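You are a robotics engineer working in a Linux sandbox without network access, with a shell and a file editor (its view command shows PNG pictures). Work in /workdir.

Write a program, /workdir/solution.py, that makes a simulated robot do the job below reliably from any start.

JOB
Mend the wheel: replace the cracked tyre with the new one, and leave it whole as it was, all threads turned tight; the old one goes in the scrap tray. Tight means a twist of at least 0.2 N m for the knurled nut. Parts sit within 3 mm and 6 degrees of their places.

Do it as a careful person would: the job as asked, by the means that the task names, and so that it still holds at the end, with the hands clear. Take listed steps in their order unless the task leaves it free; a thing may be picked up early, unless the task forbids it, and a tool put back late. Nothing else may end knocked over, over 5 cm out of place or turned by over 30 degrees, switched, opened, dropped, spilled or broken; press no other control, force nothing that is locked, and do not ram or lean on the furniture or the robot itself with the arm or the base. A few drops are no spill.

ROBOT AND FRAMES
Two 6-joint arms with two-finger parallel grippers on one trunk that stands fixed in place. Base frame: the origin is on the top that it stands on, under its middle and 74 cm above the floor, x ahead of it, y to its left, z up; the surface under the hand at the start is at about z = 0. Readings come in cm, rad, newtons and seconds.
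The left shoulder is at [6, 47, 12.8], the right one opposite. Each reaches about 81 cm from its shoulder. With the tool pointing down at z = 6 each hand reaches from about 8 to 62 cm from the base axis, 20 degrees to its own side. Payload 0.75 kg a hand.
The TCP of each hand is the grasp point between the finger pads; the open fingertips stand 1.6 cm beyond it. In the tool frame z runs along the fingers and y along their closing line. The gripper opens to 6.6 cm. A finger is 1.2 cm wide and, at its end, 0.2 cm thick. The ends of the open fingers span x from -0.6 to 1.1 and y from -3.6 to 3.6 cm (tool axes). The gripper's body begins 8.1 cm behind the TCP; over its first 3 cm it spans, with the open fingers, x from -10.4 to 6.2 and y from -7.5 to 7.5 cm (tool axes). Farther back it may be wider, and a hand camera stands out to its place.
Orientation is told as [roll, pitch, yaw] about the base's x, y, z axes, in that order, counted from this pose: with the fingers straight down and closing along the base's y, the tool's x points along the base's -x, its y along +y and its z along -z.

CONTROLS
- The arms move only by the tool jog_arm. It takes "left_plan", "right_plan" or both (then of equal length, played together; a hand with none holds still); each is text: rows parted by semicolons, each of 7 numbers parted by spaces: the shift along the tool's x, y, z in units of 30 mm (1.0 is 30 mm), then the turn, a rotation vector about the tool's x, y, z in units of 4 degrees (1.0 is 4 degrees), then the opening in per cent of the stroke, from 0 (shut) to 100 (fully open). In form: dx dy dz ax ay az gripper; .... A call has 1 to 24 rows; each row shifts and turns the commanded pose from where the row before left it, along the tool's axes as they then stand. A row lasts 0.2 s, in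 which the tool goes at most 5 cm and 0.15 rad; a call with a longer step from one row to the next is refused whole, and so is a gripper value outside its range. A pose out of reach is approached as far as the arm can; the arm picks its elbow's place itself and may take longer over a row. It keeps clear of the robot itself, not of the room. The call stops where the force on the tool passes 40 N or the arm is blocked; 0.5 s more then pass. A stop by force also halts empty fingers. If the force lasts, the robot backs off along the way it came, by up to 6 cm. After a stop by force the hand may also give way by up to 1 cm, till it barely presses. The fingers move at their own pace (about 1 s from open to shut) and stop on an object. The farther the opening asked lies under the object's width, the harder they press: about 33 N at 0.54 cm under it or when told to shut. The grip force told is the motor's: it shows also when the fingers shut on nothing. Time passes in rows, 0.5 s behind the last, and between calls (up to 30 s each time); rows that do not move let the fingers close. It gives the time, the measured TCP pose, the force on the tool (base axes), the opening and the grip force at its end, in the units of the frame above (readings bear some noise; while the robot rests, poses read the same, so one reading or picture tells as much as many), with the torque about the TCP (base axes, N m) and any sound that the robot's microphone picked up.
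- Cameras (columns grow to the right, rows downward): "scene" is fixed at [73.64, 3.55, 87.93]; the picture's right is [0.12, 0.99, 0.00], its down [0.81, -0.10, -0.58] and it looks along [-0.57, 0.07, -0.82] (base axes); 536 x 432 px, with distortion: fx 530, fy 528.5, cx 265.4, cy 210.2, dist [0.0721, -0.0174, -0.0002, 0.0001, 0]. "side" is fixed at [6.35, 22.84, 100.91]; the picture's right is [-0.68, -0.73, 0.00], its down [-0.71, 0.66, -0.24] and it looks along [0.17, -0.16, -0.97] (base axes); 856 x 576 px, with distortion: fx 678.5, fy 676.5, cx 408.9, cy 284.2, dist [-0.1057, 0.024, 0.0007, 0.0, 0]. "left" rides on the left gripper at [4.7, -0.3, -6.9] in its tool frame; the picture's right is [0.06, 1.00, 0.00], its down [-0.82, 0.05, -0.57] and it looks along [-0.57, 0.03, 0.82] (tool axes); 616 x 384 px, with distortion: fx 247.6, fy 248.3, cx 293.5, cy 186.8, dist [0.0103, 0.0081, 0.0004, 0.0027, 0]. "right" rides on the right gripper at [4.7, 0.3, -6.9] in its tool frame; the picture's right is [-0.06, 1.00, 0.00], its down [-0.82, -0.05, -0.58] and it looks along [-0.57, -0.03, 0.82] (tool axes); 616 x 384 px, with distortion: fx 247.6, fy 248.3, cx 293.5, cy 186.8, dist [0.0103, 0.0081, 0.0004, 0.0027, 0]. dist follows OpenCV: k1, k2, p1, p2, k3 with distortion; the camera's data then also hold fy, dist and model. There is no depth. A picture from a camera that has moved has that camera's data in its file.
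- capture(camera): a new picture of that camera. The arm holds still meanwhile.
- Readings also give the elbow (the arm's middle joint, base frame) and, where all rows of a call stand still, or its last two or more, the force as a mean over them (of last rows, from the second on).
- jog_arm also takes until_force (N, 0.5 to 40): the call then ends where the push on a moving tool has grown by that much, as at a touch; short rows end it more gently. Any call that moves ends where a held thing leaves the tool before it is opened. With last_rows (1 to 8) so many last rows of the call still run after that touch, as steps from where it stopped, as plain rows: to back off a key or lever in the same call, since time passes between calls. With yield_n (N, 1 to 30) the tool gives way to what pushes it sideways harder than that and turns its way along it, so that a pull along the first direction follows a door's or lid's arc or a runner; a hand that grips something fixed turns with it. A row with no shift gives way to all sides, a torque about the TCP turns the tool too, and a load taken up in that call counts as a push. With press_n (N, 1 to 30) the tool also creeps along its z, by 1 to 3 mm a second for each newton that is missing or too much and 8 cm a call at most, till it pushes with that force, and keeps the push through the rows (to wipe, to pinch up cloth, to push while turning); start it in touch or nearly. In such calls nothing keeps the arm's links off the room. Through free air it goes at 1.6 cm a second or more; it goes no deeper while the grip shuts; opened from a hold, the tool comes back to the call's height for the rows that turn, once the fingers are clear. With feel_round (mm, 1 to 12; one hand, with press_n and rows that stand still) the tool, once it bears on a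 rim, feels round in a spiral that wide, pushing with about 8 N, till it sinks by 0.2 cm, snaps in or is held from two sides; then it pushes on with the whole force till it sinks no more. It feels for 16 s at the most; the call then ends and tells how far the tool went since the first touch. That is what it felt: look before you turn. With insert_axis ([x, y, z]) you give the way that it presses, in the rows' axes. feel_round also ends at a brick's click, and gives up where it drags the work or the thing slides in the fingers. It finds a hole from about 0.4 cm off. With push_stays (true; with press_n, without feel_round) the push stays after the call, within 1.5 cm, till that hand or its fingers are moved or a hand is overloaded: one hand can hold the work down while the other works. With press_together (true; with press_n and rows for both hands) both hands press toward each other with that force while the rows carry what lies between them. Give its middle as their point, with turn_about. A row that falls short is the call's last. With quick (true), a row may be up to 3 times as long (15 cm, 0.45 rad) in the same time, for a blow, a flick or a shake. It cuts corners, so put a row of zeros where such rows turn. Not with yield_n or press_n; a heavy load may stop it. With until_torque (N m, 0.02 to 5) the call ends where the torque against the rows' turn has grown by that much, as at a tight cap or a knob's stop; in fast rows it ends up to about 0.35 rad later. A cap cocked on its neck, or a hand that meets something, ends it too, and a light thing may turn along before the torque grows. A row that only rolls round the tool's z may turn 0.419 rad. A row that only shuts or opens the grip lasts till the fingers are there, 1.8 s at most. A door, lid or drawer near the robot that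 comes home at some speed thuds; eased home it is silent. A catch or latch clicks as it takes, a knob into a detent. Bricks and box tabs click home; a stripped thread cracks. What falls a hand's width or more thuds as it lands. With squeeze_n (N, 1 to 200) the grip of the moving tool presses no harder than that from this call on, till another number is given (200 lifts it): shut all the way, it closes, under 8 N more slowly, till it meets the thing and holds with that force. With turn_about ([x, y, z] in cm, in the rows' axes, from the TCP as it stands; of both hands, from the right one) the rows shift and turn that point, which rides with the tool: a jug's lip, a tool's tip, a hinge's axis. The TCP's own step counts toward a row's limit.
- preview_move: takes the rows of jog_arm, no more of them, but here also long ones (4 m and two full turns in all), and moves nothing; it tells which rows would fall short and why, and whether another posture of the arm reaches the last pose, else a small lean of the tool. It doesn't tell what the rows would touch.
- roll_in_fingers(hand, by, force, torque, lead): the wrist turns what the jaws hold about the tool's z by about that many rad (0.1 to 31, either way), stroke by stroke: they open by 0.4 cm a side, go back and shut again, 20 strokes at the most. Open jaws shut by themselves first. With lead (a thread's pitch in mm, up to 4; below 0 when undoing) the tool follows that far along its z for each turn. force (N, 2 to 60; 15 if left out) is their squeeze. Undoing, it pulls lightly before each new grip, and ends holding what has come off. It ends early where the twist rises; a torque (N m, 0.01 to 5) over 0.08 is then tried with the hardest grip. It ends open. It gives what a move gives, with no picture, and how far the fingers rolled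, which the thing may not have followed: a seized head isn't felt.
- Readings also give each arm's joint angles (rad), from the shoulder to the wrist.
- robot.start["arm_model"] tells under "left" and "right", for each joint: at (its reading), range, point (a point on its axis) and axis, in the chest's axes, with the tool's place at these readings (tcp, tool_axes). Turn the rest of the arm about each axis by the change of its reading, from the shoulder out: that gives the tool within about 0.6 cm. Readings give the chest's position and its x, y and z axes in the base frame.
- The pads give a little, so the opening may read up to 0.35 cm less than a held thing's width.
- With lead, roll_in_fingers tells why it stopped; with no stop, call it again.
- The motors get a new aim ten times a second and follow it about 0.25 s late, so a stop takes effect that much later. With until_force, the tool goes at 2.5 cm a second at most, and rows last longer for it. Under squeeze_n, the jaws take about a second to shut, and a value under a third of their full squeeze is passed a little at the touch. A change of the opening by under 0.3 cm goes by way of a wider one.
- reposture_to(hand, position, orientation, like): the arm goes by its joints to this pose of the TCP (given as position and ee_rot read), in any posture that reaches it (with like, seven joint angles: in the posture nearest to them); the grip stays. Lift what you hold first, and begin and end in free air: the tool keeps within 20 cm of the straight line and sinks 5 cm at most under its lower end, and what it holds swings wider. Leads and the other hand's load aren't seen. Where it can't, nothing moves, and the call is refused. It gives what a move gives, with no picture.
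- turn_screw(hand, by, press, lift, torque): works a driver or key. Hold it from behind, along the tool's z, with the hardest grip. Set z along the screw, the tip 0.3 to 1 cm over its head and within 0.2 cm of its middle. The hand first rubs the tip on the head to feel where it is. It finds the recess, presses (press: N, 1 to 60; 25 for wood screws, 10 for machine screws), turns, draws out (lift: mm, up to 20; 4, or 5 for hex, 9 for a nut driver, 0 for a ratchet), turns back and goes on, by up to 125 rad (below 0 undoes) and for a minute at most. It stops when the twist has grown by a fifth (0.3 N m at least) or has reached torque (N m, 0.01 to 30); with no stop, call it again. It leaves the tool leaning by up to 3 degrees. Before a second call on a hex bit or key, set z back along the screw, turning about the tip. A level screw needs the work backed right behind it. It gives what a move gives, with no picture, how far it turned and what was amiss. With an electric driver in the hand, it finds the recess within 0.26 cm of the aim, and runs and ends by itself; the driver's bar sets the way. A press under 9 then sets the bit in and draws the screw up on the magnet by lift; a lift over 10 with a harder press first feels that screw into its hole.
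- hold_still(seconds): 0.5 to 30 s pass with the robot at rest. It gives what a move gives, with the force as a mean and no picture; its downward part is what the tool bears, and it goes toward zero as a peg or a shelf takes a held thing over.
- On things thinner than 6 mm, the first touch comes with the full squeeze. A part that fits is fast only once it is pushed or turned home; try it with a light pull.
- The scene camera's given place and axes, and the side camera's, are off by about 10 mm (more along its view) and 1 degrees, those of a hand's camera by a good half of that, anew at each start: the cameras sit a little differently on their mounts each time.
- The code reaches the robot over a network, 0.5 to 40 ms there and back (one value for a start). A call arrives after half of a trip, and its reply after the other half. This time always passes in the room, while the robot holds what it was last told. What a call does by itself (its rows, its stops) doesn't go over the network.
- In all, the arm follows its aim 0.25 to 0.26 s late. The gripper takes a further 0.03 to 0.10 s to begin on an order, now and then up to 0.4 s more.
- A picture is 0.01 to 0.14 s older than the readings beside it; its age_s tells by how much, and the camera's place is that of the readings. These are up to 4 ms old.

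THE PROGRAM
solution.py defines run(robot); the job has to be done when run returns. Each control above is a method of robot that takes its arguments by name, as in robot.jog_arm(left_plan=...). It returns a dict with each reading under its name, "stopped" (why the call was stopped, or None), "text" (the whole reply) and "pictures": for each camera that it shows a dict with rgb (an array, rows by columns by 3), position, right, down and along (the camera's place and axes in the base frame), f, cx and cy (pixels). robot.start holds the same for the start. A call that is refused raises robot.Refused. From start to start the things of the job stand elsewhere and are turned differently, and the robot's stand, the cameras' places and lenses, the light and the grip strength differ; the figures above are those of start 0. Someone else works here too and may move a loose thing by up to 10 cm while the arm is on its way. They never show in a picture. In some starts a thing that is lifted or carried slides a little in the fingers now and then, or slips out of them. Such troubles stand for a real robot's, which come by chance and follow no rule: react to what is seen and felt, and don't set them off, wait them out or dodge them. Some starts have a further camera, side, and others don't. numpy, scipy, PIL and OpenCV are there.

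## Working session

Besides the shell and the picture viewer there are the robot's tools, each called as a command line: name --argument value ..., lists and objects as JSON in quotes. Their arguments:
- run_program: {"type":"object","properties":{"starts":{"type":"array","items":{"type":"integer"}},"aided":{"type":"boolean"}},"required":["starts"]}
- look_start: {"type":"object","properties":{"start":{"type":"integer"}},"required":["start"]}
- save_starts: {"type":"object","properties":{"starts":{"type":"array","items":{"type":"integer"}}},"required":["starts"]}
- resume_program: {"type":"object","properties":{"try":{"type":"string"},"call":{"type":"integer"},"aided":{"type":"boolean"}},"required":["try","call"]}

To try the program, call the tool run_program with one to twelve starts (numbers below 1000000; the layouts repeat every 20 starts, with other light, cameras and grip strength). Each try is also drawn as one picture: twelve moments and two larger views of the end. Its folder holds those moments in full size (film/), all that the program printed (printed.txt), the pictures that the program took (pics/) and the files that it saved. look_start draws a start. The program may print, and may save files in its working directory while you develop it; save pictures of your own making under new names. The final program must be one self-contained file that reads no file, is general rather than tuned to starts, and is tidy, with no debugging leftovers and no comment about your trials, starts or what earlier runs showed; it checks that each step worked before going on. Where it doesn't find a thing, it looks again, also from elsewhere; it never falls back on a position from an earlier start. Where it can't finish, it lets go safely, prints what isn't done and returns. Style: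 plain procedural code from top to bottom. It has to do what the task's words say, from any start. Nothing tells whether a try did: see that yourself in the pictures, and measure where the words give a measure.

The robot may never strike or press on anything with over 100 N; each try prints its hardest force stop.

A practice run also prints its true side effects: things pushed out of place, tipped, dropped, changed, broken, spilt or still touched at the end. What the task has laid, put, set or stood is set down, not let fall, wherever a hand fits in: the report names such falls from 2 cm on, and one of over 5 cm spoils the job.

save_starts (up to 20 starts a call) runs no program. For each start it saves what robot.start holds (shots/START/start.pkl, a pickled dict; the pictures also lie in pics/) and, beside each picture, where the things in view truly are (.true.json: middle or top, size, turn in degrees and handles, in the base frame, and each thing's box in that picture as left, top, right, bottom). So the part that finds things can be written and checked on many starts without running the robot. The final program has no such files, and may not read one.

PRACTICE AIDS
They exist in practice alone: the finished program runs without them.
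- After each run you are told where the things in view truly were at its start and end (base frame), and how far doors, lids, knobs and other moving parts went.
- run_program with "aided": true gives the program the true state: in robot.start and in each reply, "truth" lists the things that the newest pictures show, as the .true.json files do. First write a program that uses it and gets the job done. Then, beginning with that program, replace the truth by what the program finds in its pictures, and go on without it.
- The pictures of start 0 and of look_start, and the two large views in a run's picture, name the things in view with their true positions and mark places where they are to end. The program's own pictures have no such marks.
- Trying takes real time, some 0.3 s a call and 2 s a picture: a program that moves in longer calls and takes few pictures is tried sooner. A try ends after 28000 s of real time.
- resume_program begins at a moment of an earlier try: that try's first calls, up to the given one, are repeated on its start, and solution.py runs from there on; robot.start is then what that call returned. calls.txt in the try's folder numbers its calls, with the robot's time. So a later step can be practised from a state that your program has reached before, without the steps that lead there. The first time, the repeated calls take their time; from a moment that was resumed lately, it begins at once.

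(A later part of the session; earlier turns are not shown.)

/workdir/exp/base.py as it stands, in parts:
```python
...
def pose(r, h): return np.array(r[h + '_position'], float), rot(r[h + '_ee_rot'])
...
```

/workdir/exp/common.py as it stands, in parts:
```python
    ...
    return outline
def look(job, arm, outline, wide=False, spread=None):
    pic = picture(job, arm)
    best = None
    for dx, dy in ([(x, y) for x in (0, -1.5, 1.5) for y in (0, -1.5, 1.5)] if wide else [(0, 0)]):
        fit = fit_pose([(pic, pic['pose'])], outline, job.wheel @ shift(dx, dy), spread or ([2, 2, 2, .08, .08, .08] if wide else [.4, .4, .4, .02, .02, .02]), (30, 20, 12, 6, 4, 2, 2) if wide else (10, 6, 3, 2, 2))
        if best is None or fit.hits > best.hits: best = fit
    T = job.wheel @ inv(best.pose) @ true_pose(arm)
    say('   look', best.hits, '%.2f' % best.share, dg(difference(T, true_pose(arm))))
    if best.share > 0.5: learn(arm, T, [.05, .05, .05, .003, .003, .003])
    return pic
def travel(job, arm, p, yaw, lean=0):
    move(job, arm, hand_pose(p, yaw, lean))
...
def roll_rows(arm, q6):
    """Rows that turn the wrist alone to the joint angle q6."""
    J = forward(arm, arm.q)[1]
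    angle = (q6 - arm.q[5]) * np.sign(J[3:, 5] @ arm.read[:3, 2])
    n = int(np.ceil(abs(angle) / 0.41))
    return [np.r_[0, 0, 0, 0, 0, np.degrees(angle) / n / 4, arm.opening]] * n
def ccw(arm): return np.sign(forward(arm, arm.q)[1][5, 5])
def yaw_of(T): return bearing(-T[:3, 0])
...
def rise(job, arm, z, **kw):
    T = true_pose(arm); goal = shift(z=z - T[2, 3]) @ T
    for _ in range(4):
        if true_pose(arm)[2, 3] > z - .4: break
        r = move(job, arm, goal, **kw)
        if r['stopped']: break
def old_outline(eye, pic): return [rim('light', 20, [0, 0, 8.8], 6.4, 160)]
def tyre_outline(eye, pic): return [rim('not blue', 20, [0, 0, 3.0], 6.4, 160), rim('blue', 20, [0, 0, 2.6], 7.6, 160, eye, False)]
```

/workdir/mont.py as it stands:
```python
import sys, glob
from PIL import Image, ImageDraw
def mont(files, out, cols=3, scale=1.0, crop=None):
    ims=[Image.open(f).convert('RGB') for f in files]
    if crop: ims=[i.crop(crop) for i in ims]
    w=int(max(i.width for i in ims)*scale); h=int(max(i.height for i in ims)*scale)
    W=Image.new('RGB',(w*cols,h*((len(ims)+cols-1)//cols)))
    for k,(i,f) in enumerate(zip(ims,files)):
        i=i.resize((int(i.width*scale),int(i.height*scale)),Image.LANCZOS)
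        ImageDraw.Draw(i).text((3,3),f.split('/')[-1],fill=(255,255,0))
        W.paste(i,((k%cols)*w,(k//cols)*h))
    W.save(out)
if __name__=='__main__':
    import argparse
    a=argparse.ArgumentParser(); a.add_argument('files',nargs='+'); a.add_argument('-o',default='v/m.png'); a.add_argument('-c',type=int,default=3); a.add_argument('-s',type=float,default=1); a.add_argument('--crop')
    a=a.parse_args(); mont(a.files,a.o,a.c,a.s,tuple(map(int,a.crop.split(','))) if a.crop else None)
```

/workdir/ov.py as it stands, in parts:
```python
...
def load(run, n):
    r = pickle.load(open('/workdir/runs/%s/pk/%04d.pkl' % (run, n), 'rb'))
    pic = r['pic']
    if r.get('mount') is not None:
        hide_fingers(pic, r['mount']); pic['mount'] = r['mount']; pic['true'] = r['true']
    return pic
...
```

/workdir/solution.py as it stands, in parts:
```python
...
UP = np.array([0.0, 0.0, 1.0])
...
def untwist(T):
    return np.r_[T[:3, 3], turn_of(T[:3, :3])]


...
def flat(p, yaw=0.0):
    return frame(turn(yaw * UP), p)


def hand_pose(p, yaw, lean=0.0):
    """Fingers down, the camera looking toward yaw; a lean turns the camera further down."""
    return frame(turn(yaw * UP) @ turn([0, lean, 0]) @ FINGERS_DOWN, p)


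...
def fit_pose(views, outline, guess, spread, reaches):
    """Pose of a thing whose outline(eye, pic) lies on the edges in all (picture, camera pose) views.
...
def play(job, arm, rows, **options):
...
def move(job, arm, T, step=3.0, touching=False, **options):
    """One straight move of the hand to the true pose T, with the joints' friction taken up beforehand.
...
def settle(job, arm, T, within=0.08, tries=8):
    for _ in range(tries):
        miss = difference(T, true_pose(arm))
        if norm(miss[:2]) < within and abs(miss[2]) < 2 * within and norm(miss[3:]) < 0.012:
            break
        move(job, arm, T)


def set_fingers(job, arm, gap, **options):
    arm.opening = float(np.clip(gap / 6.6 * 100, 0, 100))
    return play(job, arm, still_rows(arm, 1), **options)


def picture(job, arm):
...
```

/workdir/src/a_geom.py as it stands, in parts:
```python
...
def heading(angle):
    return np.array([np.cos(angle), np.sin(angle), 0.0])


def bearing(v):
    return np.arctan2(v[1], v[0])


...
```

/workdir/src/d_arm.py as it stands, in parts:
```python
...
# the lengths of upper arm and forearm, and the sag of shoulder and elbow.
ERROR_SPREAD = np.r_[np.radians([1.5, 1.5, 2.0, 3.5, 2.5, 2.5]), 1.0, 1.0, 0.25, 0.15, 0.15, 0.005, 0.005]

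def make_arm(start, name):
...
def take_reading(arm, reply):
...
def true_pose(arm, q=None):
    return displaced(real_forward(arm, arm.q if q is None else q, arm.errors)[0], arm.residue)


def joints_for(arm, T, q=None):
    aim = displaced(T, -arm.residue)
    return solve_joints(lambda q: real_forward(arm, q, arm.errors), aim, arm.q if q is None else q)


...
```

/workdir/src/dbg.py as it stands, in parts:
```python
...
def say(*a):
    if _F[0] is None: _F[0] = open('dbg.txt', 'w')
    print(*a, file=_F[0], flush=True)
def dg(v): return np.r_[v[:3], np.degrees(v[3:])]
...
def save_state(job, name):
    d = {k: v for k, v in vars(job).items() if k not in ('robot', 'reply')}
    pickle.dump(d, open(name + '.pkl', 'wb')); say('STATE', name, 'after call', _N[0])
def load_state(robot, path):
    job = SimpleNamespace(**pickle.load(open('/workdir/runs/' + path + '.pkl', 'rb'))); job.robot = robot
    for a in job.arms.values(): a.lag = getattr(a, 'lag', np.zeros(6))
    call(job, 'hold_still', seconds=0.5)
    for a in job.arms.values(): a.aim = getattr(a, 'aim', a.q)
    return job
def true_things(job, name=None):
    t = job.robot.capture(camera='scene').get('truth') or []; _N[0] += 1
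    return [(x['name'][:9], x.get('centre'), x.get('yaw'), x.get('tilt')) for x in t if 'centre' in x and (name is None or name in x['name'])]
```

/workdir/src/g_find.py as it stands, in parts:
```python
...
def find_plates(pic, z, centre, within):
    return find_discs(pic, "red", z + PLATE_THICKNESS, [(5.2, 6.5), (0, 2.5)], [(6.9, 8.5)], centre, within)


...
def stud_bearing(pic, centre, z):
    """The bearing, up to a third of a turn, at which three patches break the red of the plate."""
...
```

```bash
cd /workdir && for f in exp/e5.py exp/e6.py exp/e7.py exp/e8.py exp/e9.py ov.py; do echo "--- $f"; cat $f; done; ls runs; tail -30 runs/011_start7/dbg.txt; ls runs/011_start7
```

```text
--- exp/e5.py


def run(robot):
    job = SimpleNamespace(robot=robot, arms={n: make_arm(robot.start, n) for n in ('left', 'right')})
    for arm in job.arms.values(): take_reading(arm, robot.start)
    out = []
    for arm in job.arms.values(): arm.cmd = arm.read.copy(); arm.qc = arm.q.copy()
    def to(qs, tag, count=None, still=0):
        plans = {}
        for arm, q in zip(job.arms.values(), qs):
            rows = []
            for qq in np.atleast_2d(q):
                T = forward(arm, qq)[0]
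                rows += rows_between(arm.cmd, T, 100, count=count or 1); arm.cmd = T; arm.qc = qq
            rows += still_rows(arm, still)
            plans[arm.name + '_plan'] = "; ".join(" ".join(f"{v:.6f}" for v in row) for row in rows)
        r = call(job, 'jog_arm', **plans)
        out.append((tag, r['clock'], [(a.qc.copy(), a.q.copy(), forward(a, a.q)[1].T @ np.r_[a.force / 100, r[a.name + '_ft_torque']]) for a in job.arms.values()]))
    A = list(job.arms.values())
    q0 = [joints_for(a, hand_pose([30, 22 * a.side - 0, 16], -0.8 * a.side)) for a in A]
    q0 = [joints_for(A[0], hand_pose([14, 12, 17], -1.3)), joints_for(A[1], hand_pose([36, -17, 17], 0.8))]
    to(q0, 'start', 14)
    d = np.zeros(6)
    for s in [1] * 10 + [-1] * 16 + [1] * 14:
        d = d + s * 0.002; to([q + d for q in q0], 'small')
    for i in range(3): to([q + d for q in q0], 'hold', still=8)
    for s in [10, 10, -10, -10, -10, 20, 20, -20, -20, -20, 40, -40, 40, -80, 80]:
        d = d + s * 0.001 * np.array([.5, .5, .5, 1, 1, 1]); to([q + d for q in q0], 'big', count=1 + abs(s) // 40)
        to([q + d for q in q0], 'hold', still=3)
    for s in (1, -1, 1, -1):
        d = d + s * 0.02 * np.array([.5, .5, .5, 1, 1, 1])
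        to([[q + d + a * 0.001 for a in (16, -14, 12, -10, 8, -6, 4, -2, 0)] for q in q0], 'dither')
    pickle.dump(out, open('out.pkl', 'wb'))
--- exp/e6.py


def run(robot):
    job = load_state(robot, '005_start7/s0')
    W = job.wheel[:3, 3]
    arm = job.arms['left']
    nuts = [0, 1, 2]
    for k, p in ((1, [12, 16, 0]), (2, [12, 22, 0]), (0, [8, 19, 0])):
        t = time.time()
        unscrew(job, arm, k, nuts); nuts.remove(k)
        put(job, arm, p, -np.pi / 2, 4.4, 2.6)
        say(true_things(job, 'nut'), time.time() - t)
        save_state(job, 'n%d' % len(nuts))
    yaw = bearing(W - arm.shoulder)
    arm.opening = 100
    for d, z, lean, dy in ((0, 17, 0, 0), (0, 14, 0, 1), (-5, 14, 0, 0), (-11, 12, 0, 0), (-11, 10, -.4, 0)):
        travel(job, arm, W + d * heading(yaw) + z * UP, yaw + dy, lean)
        look(job, arm, wheel_outline([]))
    travel(job, arm, W - 11 * heading(yaw) + 17 * UP, yaw)
    save_state(job, 'bare')
--- exp/e7.py

def run(robot):
    job = load_state(robot, '009_start7/bare')
    W = job.wheel[:3, 3]
    arm = job.arms['left']
    yaw = bearing(W - arm.shoulder)
    arm.opening = 4.0 / 6.6 * 100
    travel(job, arm, W + 15 * UP, yaw); settle(job, arm, hand_pose(W + 14 * UP, yaw), .15, 4)
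    look(job, arm, wheel_outline([]))
    settle(job, arm, hand_pose(W + 11.1 * UP, yaw), .08, 6)
    picture(job, arm)
    set_fingers(job, arm, 0, squeeze_n=200)
    picture(job, arm)
    T = true_pose(arm)
    move(job, arm, shift(z=3.5) @ T, step=.3, until_force=20)
    picture(job, arm); say(true_things(job))
    save_state(job, 'lifted')
    put(job, arm, [0, 26, 0], -1.0, 4.0, 2.3)
    say(true_things(job))
    arm.opening = 100
    for d, z, lean, dy in ((0, 17, 0, 0), (0, 14, 0, 1), (-5, 14, 0, 0), (-11, 12, 0, 0)):
        travel(job, arm, W + d * heading(yaw) + z * UP, yaw + dy, lean)
        picture(job, arm)
    travel(job, arm, W - 11 * heading(yaw) + 17 * UP, yaw)
    save_state(job, 'open')
--- exp/e8.py

def run(robot):
    job = load_state(robot, '010_start7/open')
    W = job.wheel[:3, 3]
    arm = job.arms['left']
    for deg, off, follow, tilt, sq in ((60, .3, 0, 0, 200), (60, .5, 0, 0, 200), (60, .3, 1, 0, 200), (60, .3, 0, 2, 200), (180, .3, 0, 0, 200), (180, .3, 1, 2, 200)):
        say('=====', deg, off, follow, tilt, sq)
        a = np.radians(deg); yaw = a - np.pi / 2 if deg == 60 else a + np.pi / 2
        g = W + 6.6 * heading(a) + off * heading(yaw)
        arm.opening = 3.8 / 6.6 * 100
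        if norm(true_pose(arm)[:2, 3] - g[:2]) > 2:
            rise(job, arm, 15)
            travel(job, arm, g + 15 * UP, yaw); settle(job, arm, hand_pose(g + 12 * UP, yaw), .15, 4)
        G = hand_pose(g + 7.8 * UP, yaw)
        settle(job, arm, G, .08, 6)
        set_fingers(job, arm, 0, squeeze_n=sq)
        if follow:
            for _ in range(2):
                G = true_pose(arm); move(job, arm, G, touching=True)
        def at(dz, tilt): return frame(turn(np.radians(tilt) * np.cross(UP, heading(a))) @ G[:3, :3], G[:3, 3] + dz * UP)
        for dz, t in ((1.2, tilt), (2.2, tilt), (0, 0)):
            move(job, arm, at(dz, t), .3, True); say('   aim', at(dz, t)[:3, 3], true_things(job, 'crack'))
        set_fingers(job, arm, 3.8)
--- exp/e9.py

def run(robot):
    job = SimpleNamespace(robot=robot, arms={n: make_arm(robot.start, n) for n in ('left', 'right')})
    for arm in job.arms.values(): take_reading(arm, robot.start)
    move(job, job.arms['right'], hand_pose([22, -30, 24], 1))
    arm = job.arms['left']; log = []
    for ff in (0, 1, .7):
        FF[0] = ff; rng = np.random.default_rng(1)
        for i in range(8):
            p = np.array([24, 4, 20]) if i < 5 else np.array([16, 22, 14])
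            p = p + rng.normal(size=3) * [1, 1, .3]; yaw = -1 + rng.normal() * .2
            T = hand_pose(p, yaw)
            move(job, arm, shift(z=2) @ T)
            m = []
            for k in range(5):
                move(job, arm, T); m.append(difference(T, true_pose(arm)))
            for dz in (-.7, .7, 2):
                S = true_pose(arm); move(job, arm, shift(z=dz) @ S, step=.2); m.append(difference(shift(z=dz) @ S, true_pose(arm)))
            log.append((ff, i, np.array(m)))
    pickle.dump(log, open('id.pkl', 'wb'))
--- ov.py
"""offline helpers: load the library and recorded pictures, draw overlays"""
import pickle, glob, os
src = ''.join(open(f).read() for f in sorted(glob.glob('/workdir/src/[a-y]_*.py')))
exec(src)
np.set_printoptions(precision=3, suppress=True, linewidth=200)
def DEBUG(*a): pass
def say(*a): print(*a)
def dg(v): return np.r_[v[:3], np.degrees(v[3:])]
def load(run, n):
    r = pickle.load(open('/workdir/runs/%s/pk/%04d.pkl' % (run, n), 'rb'))
    pic = r['pic']
    if r.get('mount') is not None:
        hide_fingers(pic, r['mount']); pic['mount'] = r['mount']; pic['true'] = r['true']
    return pic
def draw(pic, cam, curves, centre=None, half=60, s=5):
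    img = cv2.resize(pic['rgb'][..., ::-1], None, fx=s, fy=s, interpolation=cv2.INTER_CUBIC)
    for pts, col in curves:
        uv = (project(pic, apply(inv(cam), pts)) + .5) * s - .5
        for u, v in uv:
            if abs(u) < 1e4 and abs(v) < 1e4: cv2.circle(img, (int(round(u)), int(round(v))), 1, col, -1)
    if centre is not None:
        u, v = (project(pic, apply(inv(cam), np.array(centre, float)[None]))[0] * s).astype(int)
        P = 2000; img = cv2.copyMakeBorder(img, P, P, P, P, cv2.BORDER_CONSTANT)
        u, v = np.clip(u, -1000, 616 * s + 1000), np.clip(v, -1000, 384 * s + 1000)
        img = img[P + v - half * s:P + v + half * s, P + u - half * s:P + u + half * s]
    return img
def sheet(imgs, cols, name='v/m.png'):
    h = max(i.shape[0] for i in imgs); w = max(i.shape[1] for i in imgs)
    rows = (len(imgs) + cols - 1) // cols
    out = np.zeros((rows * h, cols * w, 3), 'u1')
    for k, i in enumerate(imgs): out[k // cols * h:k // cols * h + i.shape[0], k % cols * w:k % cols * w + i.shape[1]] = i
    cv2.imwrite('/workdir/' + name, out)
G, Y, C = (0, 255, 0), (0, 255, 255), (255, 255, 0)
002_start0
003_start0
004_start0
004_start1
004_start18
004_start4
004_start7
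004_start9
005_start7
006_start7
007_start3
007_start7
008_start7
009_start7
010_start7
011_start7
012_start0
012_start1
012_start3
012_start7
013_start0
013_start3
013_start7
013_start9
014_start7
015_start7
#38 t=366.2 jog_ l [21.65 15.23 10.22] yaw -64.1 lean [0.18 0.16] F [ 1.8 -3.4 -0.5] Tz -0.01 gap 6.59 0.1   stops so far: 1, the hardest at 40 N
#39 picture left
#40 t=367.6 jog_ l [20.61 17.31  7.07] yaw -63.9 lean [ 12.29 -24.82] F [ 1.  -2.9 -1.5] Tz -0.03 gap 6.59 0.0   stops so far: 1, the hardest at 40 N
#41 picture left
#42 t=368.9 jog_ l [19.63 19.2  15.03] yaw -63.6 lean [-0.14 -1.04] F [-1.8  2.9 -1.3] Tz -0.01 gap 6.59 0.1   stops so far: 1, the hardest at 40 N
STATE hub after call 42
#43 t=370.2 jog_ r [ 23.67 -26.33  14.54] yaw 30.0 lean [0.24 0.32] F [-0.4  0.1  2.4] Tz -0.02 gap 3.8 0.1   stops so far: 1, the hardest at 40 N
#44 picture right
tyre 191 0.9502487562189055 [ 23.72 -26.49  -0.    -0.07   0.19   0.  ]
#45 t=371.6 jog_ r [ 26.78 -32.22   6.92] yaw 29.8 lean [0.09 0.13] F [0.5 0.9 1.6] Tz 0.02 gap 3.8 0.1   stops so far: 1, the hardest at 40 N
#46 picture right
tyre 97 0.8738738738738738 [ 23.88 -26.45  -0.01   0.68   0.11  -0.  ]
#47 t=372.6 jog_ r [ 27.14 -32.17   2.01] yaw 30.3 lean [-0.17  0.  ] F [0.7 0.3 1.4] Tz -0.03 gap 3.8 0.0   stops so far: 1, the hardest at 40 N
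#48 picture right
#49 t=373.7 jog_ r [ 27.08 -32.24   1.85] yaw 29.7 lean [-0.13 -0.07] F [2.  1.7 5. ] Tz -0.12 gap 1.89 32.7 {'squeeze_n': 200}  stops so far: 1, the hardest at 40 N
#50 picture right
#51 t=375.2 jog_ r [ 26.82 -32.47  14.14] yaw 30.2 lean [-1.25 -1.1 ] F [ 0.2  0.5 -5.7] Tz -0.03 gap 1.87 33.0   stops so far: 1, the hardest at 40 N
#52 t=376.0 jog_ r [ 27.08 -32.3   15.07] yaw 29.9 lean [-0.3  -0.46] F [ 0.2  0.5 -6.6] Tz 0.06 gap 1.87 32.7   stops so far: 1, the hardest at 40 N
#53 picture right
[('new tyre', [23.4, -26.7, 14.7], 146.0, 1)]
#55 t=378.9 jog_ r [30.13 -0.17 15.82] yaw 29.8 lean [0.62 0.08] F [-2.2 -5.3 -4.7] Tz 0.01 gap 1.87 33.4   stops so far: 1, the hardest at 40 N
#56 t=379.7 jog_ r [29.99 -0.06 14.13] yaw 29.9 lean [ 0.55 -0.16] F [ 1.5  2.4 -0.8] Tz -0.02 gap 1.87 32.8   stops so far: 1, the hardest at 40 N
#57 t=380.6 jog_ r [29.71 -0.22 13.15] yaw 29.9 lean [-0.21 -0.67] F [ 3.7  6.8 -1.9] Tz -0.01 gap 1.87 32.6   stops so far: 1, the hardest at 40 N
#58 t=381.3 jog_ r [29.57 -0.33 13.12] yaw 30.3 lean [-0.62 -0.86] F [-1.  -1.2 -4.7] Tz 0.0 gap 1.87 33.0   stops so far: 1, the hardest at 40 N
#59 t=382.1 jog_ r [29.89 -0.15 13.91] yaw 30.0 lean [-0.32 -0.02] F [ 1.   0.7 -5.4] Tz 0.0 gap 1.87 32.8   stops so far: 1, the hardest at 40 N
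#60 t=382.8 jog_ r [30.02 -0.2  14.  ] yaw 30.0 lean [-0.08 -0.08] F [ 4.1  7.3 -3.4] Tz 0.01 gap 1.87 32.7   stops so far: 1, the hardest at 40 N
#61 picture right
#62 picture left
[('new tyre', [26.7, 5.4, 13.6], 146.0, 1)]
STATE over after call 63
calls.txt
dbg.txt
film
film.png
hub.pkl
over.pkl
pics
pk
printed.txt
solution.py
```

View /workdir/start0/pics/000_scene.png

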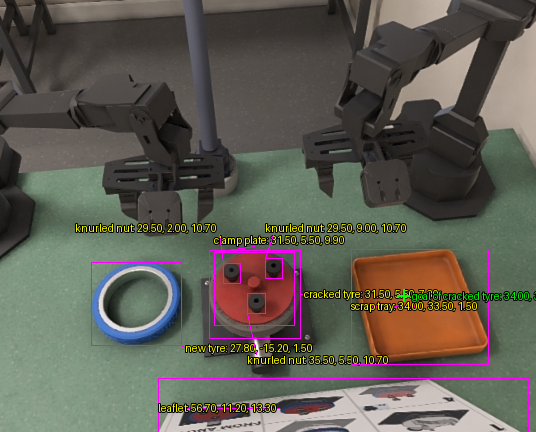

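```bash
cd /workdir && ls v | head -50; ls shots/0 shots/0/pics; python3 - <<'E'
import cv2,glob
ims=[cv2.imread(f) for f in ['shots/0/pics/000_left.png','shots/0/pics/000_right.png']] if glob.glob('shots/0/pics/000_left.png') else []
print([i.shape for i in ims])
E
```

```text
a.png
hands0.png
hands1.png
m.png
m2.png
scenes0.png
scenes1.png
sides.png
shots/0:
pics
start.pkl

shots/0/pics:
000_left.json
000_left.png
000_left.true.json
000_right.json
000_right.png
000_right.true.json
000_scene.json
000_scene.png
000_scene.true.json
000_side.json
000_side.png
000_side.true.json
[(384, 616, 3), (384, 616, 3)]
```

View /workdir/start0/pics/000_side.png

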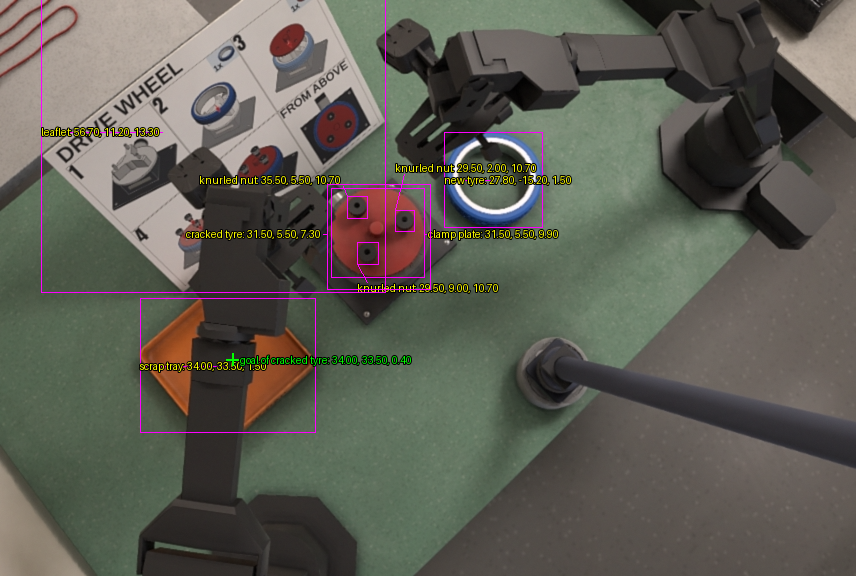

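```bash
cd /workdir && cat > build.sh <<'E'
#!/bin/bash
cat src/[a-g]_*.py src/dbg.py exp/common.py "$@" > solution.py; python3 -m py_compile solution.py
E
python3 - <<'E'
import re
s=open('/workdir/exp/common.py').read()
i=s.index('STUDS ='); j=s.index('def look(')
s=s[:i]+s[j:]
s=s.replace("def tyre_outline","def tyre_outline0")
s=s.replace('''def ccw(arm)''','''def roll(job, arm, q6, before=(), **kw):
    r = play(job, arm, list(before) + roll_rows(arm, q6), **kw)
    arm.aim = np.r_[arm.aim[:5], arm.q[5]]
    return r
def ccw(arm)''')
open('/workdir/exp/common.py','w').write(s)
s=open('/workdir/src/d_arm.py').read()
s=s.replace("2.5, 2.5]), 1.0, 1.0, 0.25","2.5, 2.5]), 2.0, 2.0, 0.25")
open('/workdir/src/d_arm.py','w').write(s)
E
cat > exp/e10.py <<'E'

def run(robot):
    job = load_state(robot, '011_start7/over')
    W = job.wheel[:3, 3]
    arm = job.arms['right']; left = job.arms['left']
    # in-hand pose of the tyre
    pic = picture(job, arm)
    T = true_pose(arm)
    guess = flat([26.7, 5.4, 12.1])
    fit = fit_pose([(pic, pic['pose'])], new_tyre_outline, guess, [.5, .5, .3, .05, .05, .001], (10, 6, 3, 2, 2))
    say('tyre', fit.hits, fit.share, dg(untwist(fit.pose)), true_things(job, 'new'))
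    held = inv(T) @ fit.pose
    def at(z): return flat(W + z * UP) @ inv(held)
    settle(job, arm, at(9.6), .1, 5)
    say(true_things(job, 'new'))
    picture(job, arm); picture(job, left)
    for z in (8.6, 7.6, 6.6, 5.6):
        r = move(job, arm, at(z), .25, True, until_force=12)
        say(z, true_things(job, 'new'))
    picture(job, arm); picture(job, left)
    set_fingers(job, arm, 3.8)
    say(true_things(job, 'new'))
    arm.aim = arm.q
    rise(job, arm, 15)
    picture(job, arm); picture(job, left)
    travel(job, arm, [22, -28, 24], 1)
    save_state(job, 'tyre_on')
    # the plate
    arm = left
    P = np.array([0, 26, 0.]); yaw = -1.0
    arm.opening = 4 / 6.6 * 100
    travel(job, arm, P + 15 * UP, yaw)
    travel(job, arm, P + 7 * UP, yaw)
    pic = picture(job, arm)
    found = find_plates(pic, 0, P, 10); say(found)
    P = found[0][1]; b = stud_bearing(pic, P, .5); say('bearing', np.degrees(b))
    fit = fit_pose([(pic, pic['pose'])], plate_outline, flat(P, b), [.5, .5, .1, .01, .01, .1], (10, 6, 3, 2, 2))
    say('plate', fit.hits, fit.share, dg(untwist(fit.pose)), true_things(job, 'clamp'))
    P = fit.pose[:3, 3] * [1, 1, 0]
    settle(job, arm, hand_pose(P + 2.3 * UP, yaw), .1, 5)
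    set_fingers(job, arm, 0, squeeze_n=200)
    pic = picture(job, arm)
    rise(job, arm, 15)
    pic = picture(job, arm)
    guess = true_pose(arm) @ inv(hand_pose(P + 2.3 * UP, yaw)) @ fit.pose
    fit = fit_pose([(pic, pic['pose'])], plate_outline, guess, [.3, .3, .2, .04, .04, .1], (10, 6, 3, 2, 2))
    say('held', fit.hits, fit.share, dg(untwist(fit.pose)), true_things(job, 'clamp'))
    job.held = inv(true_pose(arm)) @ fit.pose
    move(job, arm, flat(W + 13 * UP) @ inv(job.held))
    picture(job, arm)
    settle(job, arm, flat(W + 11.3 * UP) @ inv(job.held), .06, 6)
    picture(job, arm)
    say(true_things(job, 'clamp'))
    save_state(job, 'plate_over')
E
./build.sh exp/e10.py; tail -3 runs/011_start7/calls.txt
```

```text
295 382.8 s capture
296 382.8 s capture
297 382.9 s capture
```

resume_program --try "011_start7" --call 297 --aided true

```text
start 7: the program ran to its end; ended at 417 s after 46 calls; force stops 1, the hardest at 40 N; side effects: none; picture: runs/016_start7/film.png
truly, at the start (base frame, cm): new tyre middle [23.5, -26.5, 1.5], turned 144.0 degrees; clamp plate middle [26.5, 5.5, 9.9], turned -90.0 degrees; knurled nut middle [30.5, 5.5, 10.7], turned -90.0 degrees; knurled nut middle [24.5, 9.0, 10.7], turned -90.0 degrees; knurled nut middle [24.5, 2.0, 10.7], turned -90.0 degrees; cracked tyre middle [26.5, 5.5, 7.3], turned -90.0 degrees; scrap top [29.0, 33.5, 0.4], turned -90.0 degrees; scrap tray middle [29.0, 33.5, 1.5], turned -90.0 degrees; leaflet middle [53.3, 6.0, 13.3], turned -86.0 degrees
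truly, at the end (base frame, cm): new tyre middle [26.5, 5.4, 7.3], turned 146.0 degrees; clamp plate middle [4.6, 34.5, 1.1], turned -84.0 degrees; knurled nut middle [7.9, 18.8, 1.4], turned -62.0 degrees; knurled nut middle [11.7, 15.6, 1.4], turned -61.0 degrees; knurled nut middle [11.7, 21.5, 1.4], turned -49.0 degrees; cracked tyre middle [28.9, 33.7, 1.9], turned -94.0 degrees; scrap top [29.1, 33.4, 0.4], turned -90.0 degrees; leaflet middle [53.3, 6.0, 13.3], turned -86.0 degrees; scrap tray middle [29.1, 33.4, 1.5], turned -90.0 degrees
```

```bash
cd /workdir && cut -c1-230 runs/016_start7/dbg.txt; cat runs/016_start7/printed.txt
```

```text
#1 t=383.9 hold r [29.96 -0.18 14.03] yaw 30.0 lean [ 0.04 -0.07] F [ 4.3  6.1 -4.7] T [-0.18, -0.02, 0.02] gap 1.86 33.0 {'seconds': 0.5} 
#2 picture right
tyre 53 0.9298245614035088 [26.72  5.52 12.15  0.51 -0.95  0.  ] [('new tyre', [26.6, 5.4, 13.7], 146.0, 1)]
#4 t=384.9 jog_ r [29.87 -0.2  12.22] yaw 30.0 lean [-0.27  0.01] F [ 0.7  3.2 -1.4] T [-0.32, -0.1, 0.01] gap 1.86 32.9  
#5 t=385.8 jog_ r [29.63 -0.07 11.99] yaw 29.9 lean [-0.89  0.39] F [-0.7 -2.  -1.3] T [-0.21, -0.12, -0.02] gap 1.86 33.3  
#6 t=386.8 jog_ r [29.84 -0.23 11.33] yaw 30.0 lean [-0.69 -0.63] F [-2.9 -4.5 -2.7] T [-0.09, -0.12, 0.01] gap 1.86 33.4  
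[('new tyre', [26.5, 5.4, 10.9], 146.0, 1)]
#8 picture right
#9 picture left
#10 t=388.4 jog_ r [29.8  -0.31 10.46] yaw 29.7 lean [-1.17 -0.96] F [-2.  -4.9 -0.1] T [0.0, -0.16, -0.03] gap 1.86 33.2 {'until_force': 12} 
8.6 [('new tyre', [26.4, 5.3, 10.1], 146.0, 1)]
#12 t=390.1 jog_ r [29.82 -0.28  9.43] yaw 29.6 lean [-1.27 -1.01] F [ 0.8  1.3 -1.2] T [-0.31, -0.09, -0.03] gap 1.86 33.2 {'until_force': 12} 
7.6 [('new tyre', [26.5, 5.4, 9.0], 146.0, 1)]
#14 t=391.9 jog_ r [29.84 -0.29  8.42] yaw 29.6 lean [-1.23 -0.73] F [ 0.7  2.8 -0.9] T [-0.2, -0.06, -0.03] gap 1.86 33.5 {'until_force': 12} 
6.6 [('new tyre', [26.5, 5.4, 8.0], 146.0, 1)]
#16 t=393.4 jog_ r [29.9  -0.23  7.67] yaw 29.7 lean [-1.15 -0.63] F [1.6 1.  2.7] T [0.13, -0.18, 0.0] gap 1.86 32.7 {'until_force': 12} 
5.6 [('new tyre', [26.5, 5.4, 7.3], 146.0, 0)]
#18 picture right
#19 picture left
#20 t=395.3 jog_ r [29.9  -0.23  7.63] yaw 29.7 lean [-1.15 -0.63] F [ 0.7  0.9 -0.1] T [0.0, 0.06, 0.02] gap 3.74 0.0  
[('new tyre', [26.5, 5.4, 7.3], 146.0, 0)]
#22 t=396.6 jog_ r [29.79 -0.31 13.85] yaw 29.7 lean [-1.56 -1.31] F [-1.3 -1.8 -3.2] T [0.1, -0.01, 0.0] gap 3.74 0.0  
#23 t=397.6 jog_ r [29.82 -0.2  16.06] yaw 29.9 lean [-0.84  0.08] F [ 2.9  5.3 -0.5] T [-0.11, 0.0, -0.03] gap 3.74 0.0  
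#24 picture right
#25 picture left
#26 t=400.3 jog_ r [ 21.79 -28.35  24.39] yaw 57.2 lean [0.92 2.05] F [1.9 2.8 2.3] T [0.08, -0.07, -0.03] gap 3.74 0.0  
STATE tyre_on after call 26
#27 t=402.5 jog_ l [ 0.14 25.79 14.88] yaw -57.2 lean [ 0.52 -0.1 ] F [ 0.1 -2.5  0. ] T [-0.12, 0.05, -0.04] gap 3.98 0.1  
#28 t=403.8 jog_ l [-0.   26.32  7.08] yaw -57.4 lean [-0.06  0.44] F [ 0.4 -0.1  1.6] T [0.08, -0.06, -0.01] gap 3.98 0.0  
#29 picture left
[(0.8516194820404053, array([-0.25, 26.25,  0.  ])), (0.4429604411125183, array([ 1.25, 24.25,  0.  ])), (0.42223304510116577, array([-1.75, 28.25,  0.  ])), (0.3672792911529541, array([ 2.25, 26.75,  0.  ])), (0.354085773229599, 
bearing 6.863962514212158
plate 51 0.4146341463414634 [-0.18 26.17 -0.07 -0.04  0.02  5.16] [('clamp pla', [0.0, 26.0, 1.1], -84.0, 0)]
#31 t=405.0 jog_ l [-0.12 26.17  2.4 ] yaw -57.1 lean [ 0.22 -0.03] F [ 0.1 -1.1  1.9] T [0.09, 0.01, 0.06] gap 3.98 0.1  
#32 t=406.1 jog_ l [-0.11 26.2   2.27] yaw -56.9 lean [ 0.32 -0.03] F [ 0.2 -1.4  2. ] T [0.13, -0.01, 0.02] gap 0.0 25.2 {'squeeze_n': 200} 
#33 picture left
#34 t=407.9 jog_ l [-0.2  26.37 14.77] yaw -57.3 lean [ 0.25 -0.14] F [-0.5 -1.7 -1.5] T [-0.08, 0.09, 0.01] gap 0.0 25.7  
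#35 picture left
held 3 0.04477611940298507 [-0.19 26.31 12.38 -0.49 -0.08  3.89] [('clamp pla', [4.6, 34.5, 1.1], -84.0, 0)]
#37 t=411.1 jog_ l [26.51  5.28 15.18] yaw -61.3 lean [-0.99  0.31] F [-2.9  5.5 -2.1] T [-0.09, -0.08, 0.02] gap 0.0 25.7  
#38 picture left
#39 t=412.1 jog_ l [26.5   5.43 13.48] yaw -61.4 lean [0.06 0.74] F [ 3.2 -6.8 -0.5] T [0.07, 0.05, 0.03] gap 0.0 26.2  
#40 t=413.0 jog_ l [26.42  5.59 13.6 ] yaw -61.4 lean [0.24 0.44] F [ 3.4 -6.3  0.8] T [0.08, 0.07, 0.0] gap 0.0 25.6  
#41 t=413.9 jog_ l [26.4   5.61 13.61] yaw -61.2 lean [0.23 0.46] F [ 1.1 -1.4 -2.3] T [-0.03, 0.03, -0.01] gap 0.0 26.2  
#42 t=414.8 jog_ l [26.5   5.46 13.91] yaw -61.0 lean [0.2  0.26] F [-1.9  5.4 -1. ] T [-0.07, -0.12, -0.05] gap 0.0 25.1  
#43 t=415.8 jog_ l [26.4   5.61 13.55] yaw -61.0 lean [0.   0.61] F [ 1.3 -2.6  1.8] T [0.12, 0.02, 0.01] gap 0.0 25.3  
#44 t=416.7 jog_ l [26.56  5.59 13.65] yaw -61.2 lean [0.24 0.44] F [-2.3  3.7 -1. ] T [0.04, 0.04, 0.01] gap 0.0 25.6  
#45 picture left
[('clamp pla', [4.6, 34.5, 1.1], -84.0, 0)]
STATE plate_over after call 46
```

View /workdir/runs/016_start7/film.png

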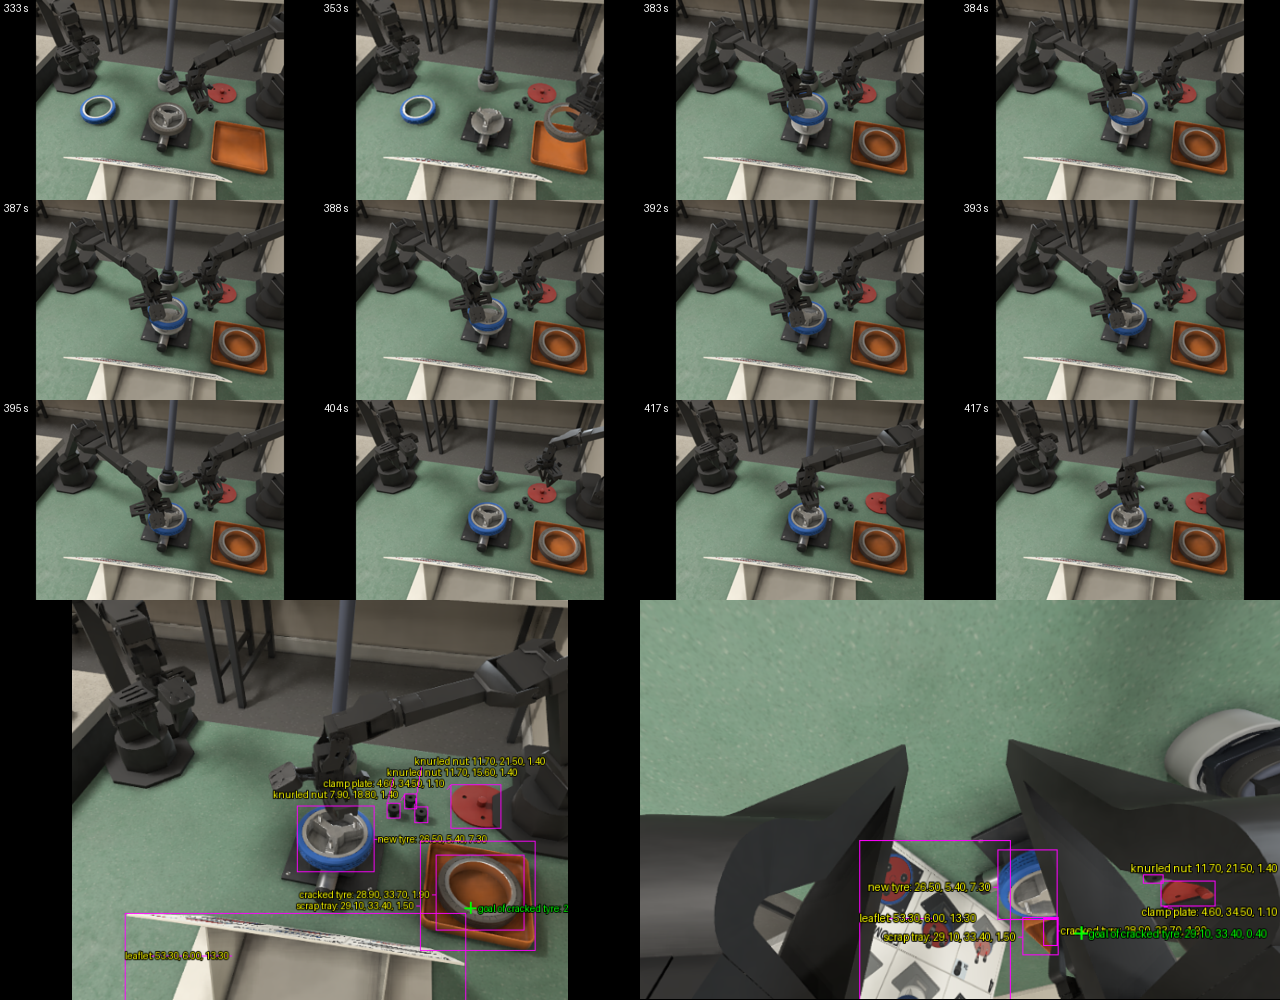

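```bash
cd /workdir && cat > t6.py <<'E'
exec(open('ov.py').read())
st=pickle.load(open('shots/7/start.pkl','rb'))
for n in ('left','right'):
    arm=make_arm(st,n); take_reading(arm,st)
    print(arm.limits, arm.points, arm.at, arm.axes, arm.tool[:3,3])
arm=make_arm(st,'left'); take_reading(arm,st)
for z in (2.3,8,15):
  for r in (8,10,12,14,16,20,25):
    q=arm.q
    for rr in np.linspace(35,r,10):
        T=hand_pose(arm.shoulder*[1,1,0]+rr*heading(-1.4)+z*UP,-1.4)
        q=joints_for(arm,T,q)
        if q is None: break
    print(z,r,q)
E
python3 t6.py; python3 mont.py runs/016_start7/pics/*left.png -c 3 -s 0.8
```

```text
[[-3.054  3.054]
 [-1.815  1.222]
 [ 0.035  3.107]
 [-3.054  3.054]
 [-1.833  2.199]
 [-3.054  3.054]] [[ 6.   47.    8.  ]
 [ 6.   47.   12.8 ]
 [10.63 41.57 42.54]
 [23.45 26.51 45.51]
 [29.86 18.98 46.99]
 [29.76 19.09 36.51]] [0.866 0.039 1.383 0.001 1.734 0.862] [[ 0.     0.    -1.   ]
 [ 0.761  0.648  0.   ]
 [ 0.761  0.648  0.   ]
 [-0.641  0.753 -0.148]
 [ 0.761  0.648 -0.001]
 [ 0.01  -0.01   1.   ]] [29.67 19.18 27.01]
[[-3.054  3.054]
 [-1.815  1.222]
 [ 0.035  3.107]
 [-3.054  3.054]
 [-1.833  2.199]
 [-3.054  3.054]] [[  6.   -47.     8.  ]
 [  6.   -47.    12.8 ]
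 [ 15.32 -29.63  36.19]
 [ 24.16 -13.15  43.27]
 [ 28.58  -4.9   46.81]
 [ 28.49  -5.07  36.34]] [1.078 0.505 0.704 0.001 1.951 1.073] [[ 0.     0.     1.   ]
 [-0.881  0.473  0.   ]
 [-0.881  0.473  0.   ]
 [ 0.442  0.824  0.354]
 [-0.881  0.473  0.   ]
 [-0.009 -0.016 -1.   ]] [28.41 -5.23 26.84]
2.3 8 [ 1.4   -0.813  2.926  0.     1.03  -0.001]
2.3 10 [ 1.4   -0.683  2.879  0.     0.947 -0.001]
2.3 12 [ 1.4   -0.572  2.827  0.     0.887 -0.001]
2.3 14 [ 1.4   -0.475  2.772  0.     0.845 -0.001]
2.3 16 [ 1.4   -0.389  2.714  0.     0.817 -0.001]
2.3 20 [ 1.4   -0.24   2.59   0.     0.792 -0.001]
2.3 25 [ 1.4   -0.082  2.423  0.     0.8   -0.001]
8 8 [ 1.4   -0.961  2.764  0.     1.34  -0.001]
8 10 [ 1.4   -0.848  2.728  0.     1.262 -0.001]
8 12 [ 1.4   -0.744  2.688  0.     1.198 -0.001]
8 14 [ 1.4   -0.647  2.642  0.     1.147 -0.001]
8 16 [ 1.4   -0.557  2.592  0.     1.107 -0.001]
8 20 [ 1.4   -0.396  2.483  0.     1.056 -0.001]
8 25 [ 1.4   -0.22   2.33   0.     1.032 -0.001]
15 8 [ 1.4   -0.998  2.538  0.     1.602 -0.001]
15 10 [ 1.4   -0.908  2.511  0.     1.539 -0.001]
15 12 [ 1.4   -0.82   2.479  0.     1.483 -0.001]
15 14 [ 1.4   -0.736  2.442  0.     1.436 -0.001]
15 16 [ 1.4   -0.654  2.401  0.     1.395 -0.001]
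15 20 [ 1.4   -0.5    2.307  0.     1.336 -0.001]
15 25 [ 1.4   -0.322  2.169  0.     1.296 -0.001]
```

View /workdir/v/m.png

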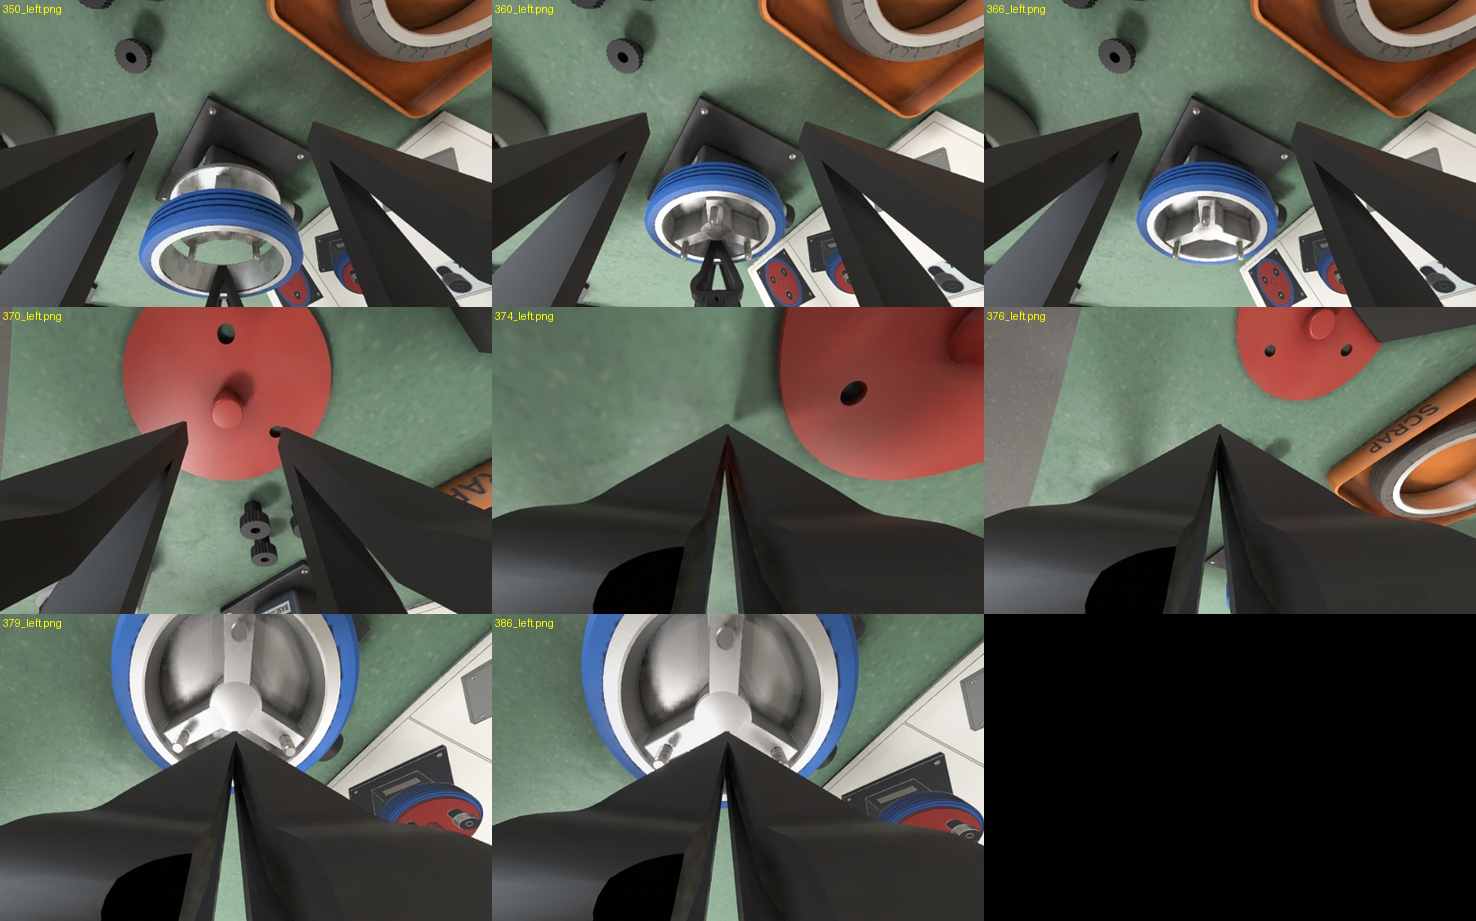

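```bash
cd /workdir && tail -2 runs/016_start7/calls.txt && cat > exp/e11.py <<'E'

def run(robot):
    job = load_state(robot, '016_start7/plate_over')
    W = job.wheel[:3, 3]
    arm = left = job.arms['left']
    P = np.array([4.6, 34.5, 0.]); yaw = bearing(P - arm.shoulder)
    arm.opening = 4 / 6.6 * 100
    travel(job, arm, [12, 24, 15], -1.2)
    travel(job, arm, P + 15 * UP, yaw)
    travel(job, arm, P + 7 * UP, yaw)
    pic = picture(job, arm)
    found = find_plates(pic, 0, P, 10); say(found)
    P = found[0][1]; b = stud_bearing(pic, P, .5); say('bearing', np.degrees(b))
    fit = fit_pose([(pic, pic['pose'])], plate_outline, flat(P, b), [.5, .5, .3, .02, .02, .1], (10, 6, 3, 2, 2))
    say('plate', fit.hits, fit.share, dg(untwist(fit.pose)), true_things(job, 'clamp'))
    P = fit.pose[:3, 3] * [1, 1, 0]
    settle(job, arm, hand_pose(P + 2.3 * UP, yaw), .1, 5)
    pic = picture(job, arm)
    set_fingers(job, arm, 0, squeeze_n=200)
    pic = picture(job, arm)
    rise(job, arm, 15)
    pic = picture(job, arm)
    guess = true_pose(arm) @ inv(hand_pose(P + 2.3 * UP, yaw)) @ fit.pose
    fit = fit_pose([(pic, pic['pose'])], plate_outline, guess, [.3, .3, .2, .04, .04, .1], (10, 6, 3, 2, 2))
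    say('held', fit.hits, fit.share, dg(untwist(fit.pose)), true_things(job, 'clamp'))
    job.held = inv(true_pose(arm)) @ fit.pose
    travel(job, arm, [12, 24, 15], -1.4)
    move(job, arm, flat(W + 13 * UP) @ inv(job.held))
    picture(job, arm)
    settle(job, arm, flat(W + 11.3 * UP) @ inv(job.held), .06, 6)
    picture(job, arm)
    say(true_things(job, 'clamp'))
    save_state(job, 'plate_over')
    move(job, arm, flat(W + 8.3 * UP) @ inv(job.held), .2, True, until_force=6)
    picture(job, arm)
    say(true_things(job, 'clamp'))
E
./build.sh exp/e11.py
```

```text
342 416.7 s capture
343 416.7 s capture
```

resume_program --try "016_start7" --call 343 --aided true

```text
start 7: the program ran to its end; ended at 443 s after 29 calls; force stops 0; side effects: none; picture: runs/017_start7/film.png
truly, at the start (base frame, cm): new tyre middle [23.5, -26.5, 1.5], turned 144.0 degrees; clamp plate middle [26.5, 5.5, 9.9], turned -90.0 degrees; knurled nut middle [30.5, 5.5, 10.7], turned -90.0 degrees; knurled nut middle [24.5, 9.0, 10.7], turned -90.0 degrees; knurled nut middle [24.5, 2.0, 10.7], turned -90.0 degrees; cracked tyre middle [26.5, 5.5, 7.3], turned -90.0 degrees; scrap top [29.0, 33.5, 0.4], turned -90.0 degrees; scrap tray middle [29.0, 33.5, 1.5], turned -90.0 degrees; leaflet middle [53.3, 6.0, 13.3], turned -86.0 degrees
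truly, at the end (base frame, cm): new tyre middle [26.5, 5.4, 7.3], turned 146.0 degrees; clamp plate middle [4.6, 34.5, 1.1], turned -84.0 degrees; knurled nut middle [7.9, 18.8, 1.4], turned -62.0 degrees; knurled nut middle [11.7, 15.6, 1.4], turned -61.0 degrees; knurled nut middle [11.7, 21.5, 1.4], turned -49.0 degrees; cracked tyre middle [28.9, 33.7, 1.9], turned -94.0 degrees; scrap top [29.1, 33.4, 0.4], turned -90.0 degrees; leaflet middle [53.3, 6.0, 13.3], turned -86.0 degrees; scrap tray middle [29.1, 33.4, 1.5], turned -90.0 degrees
```

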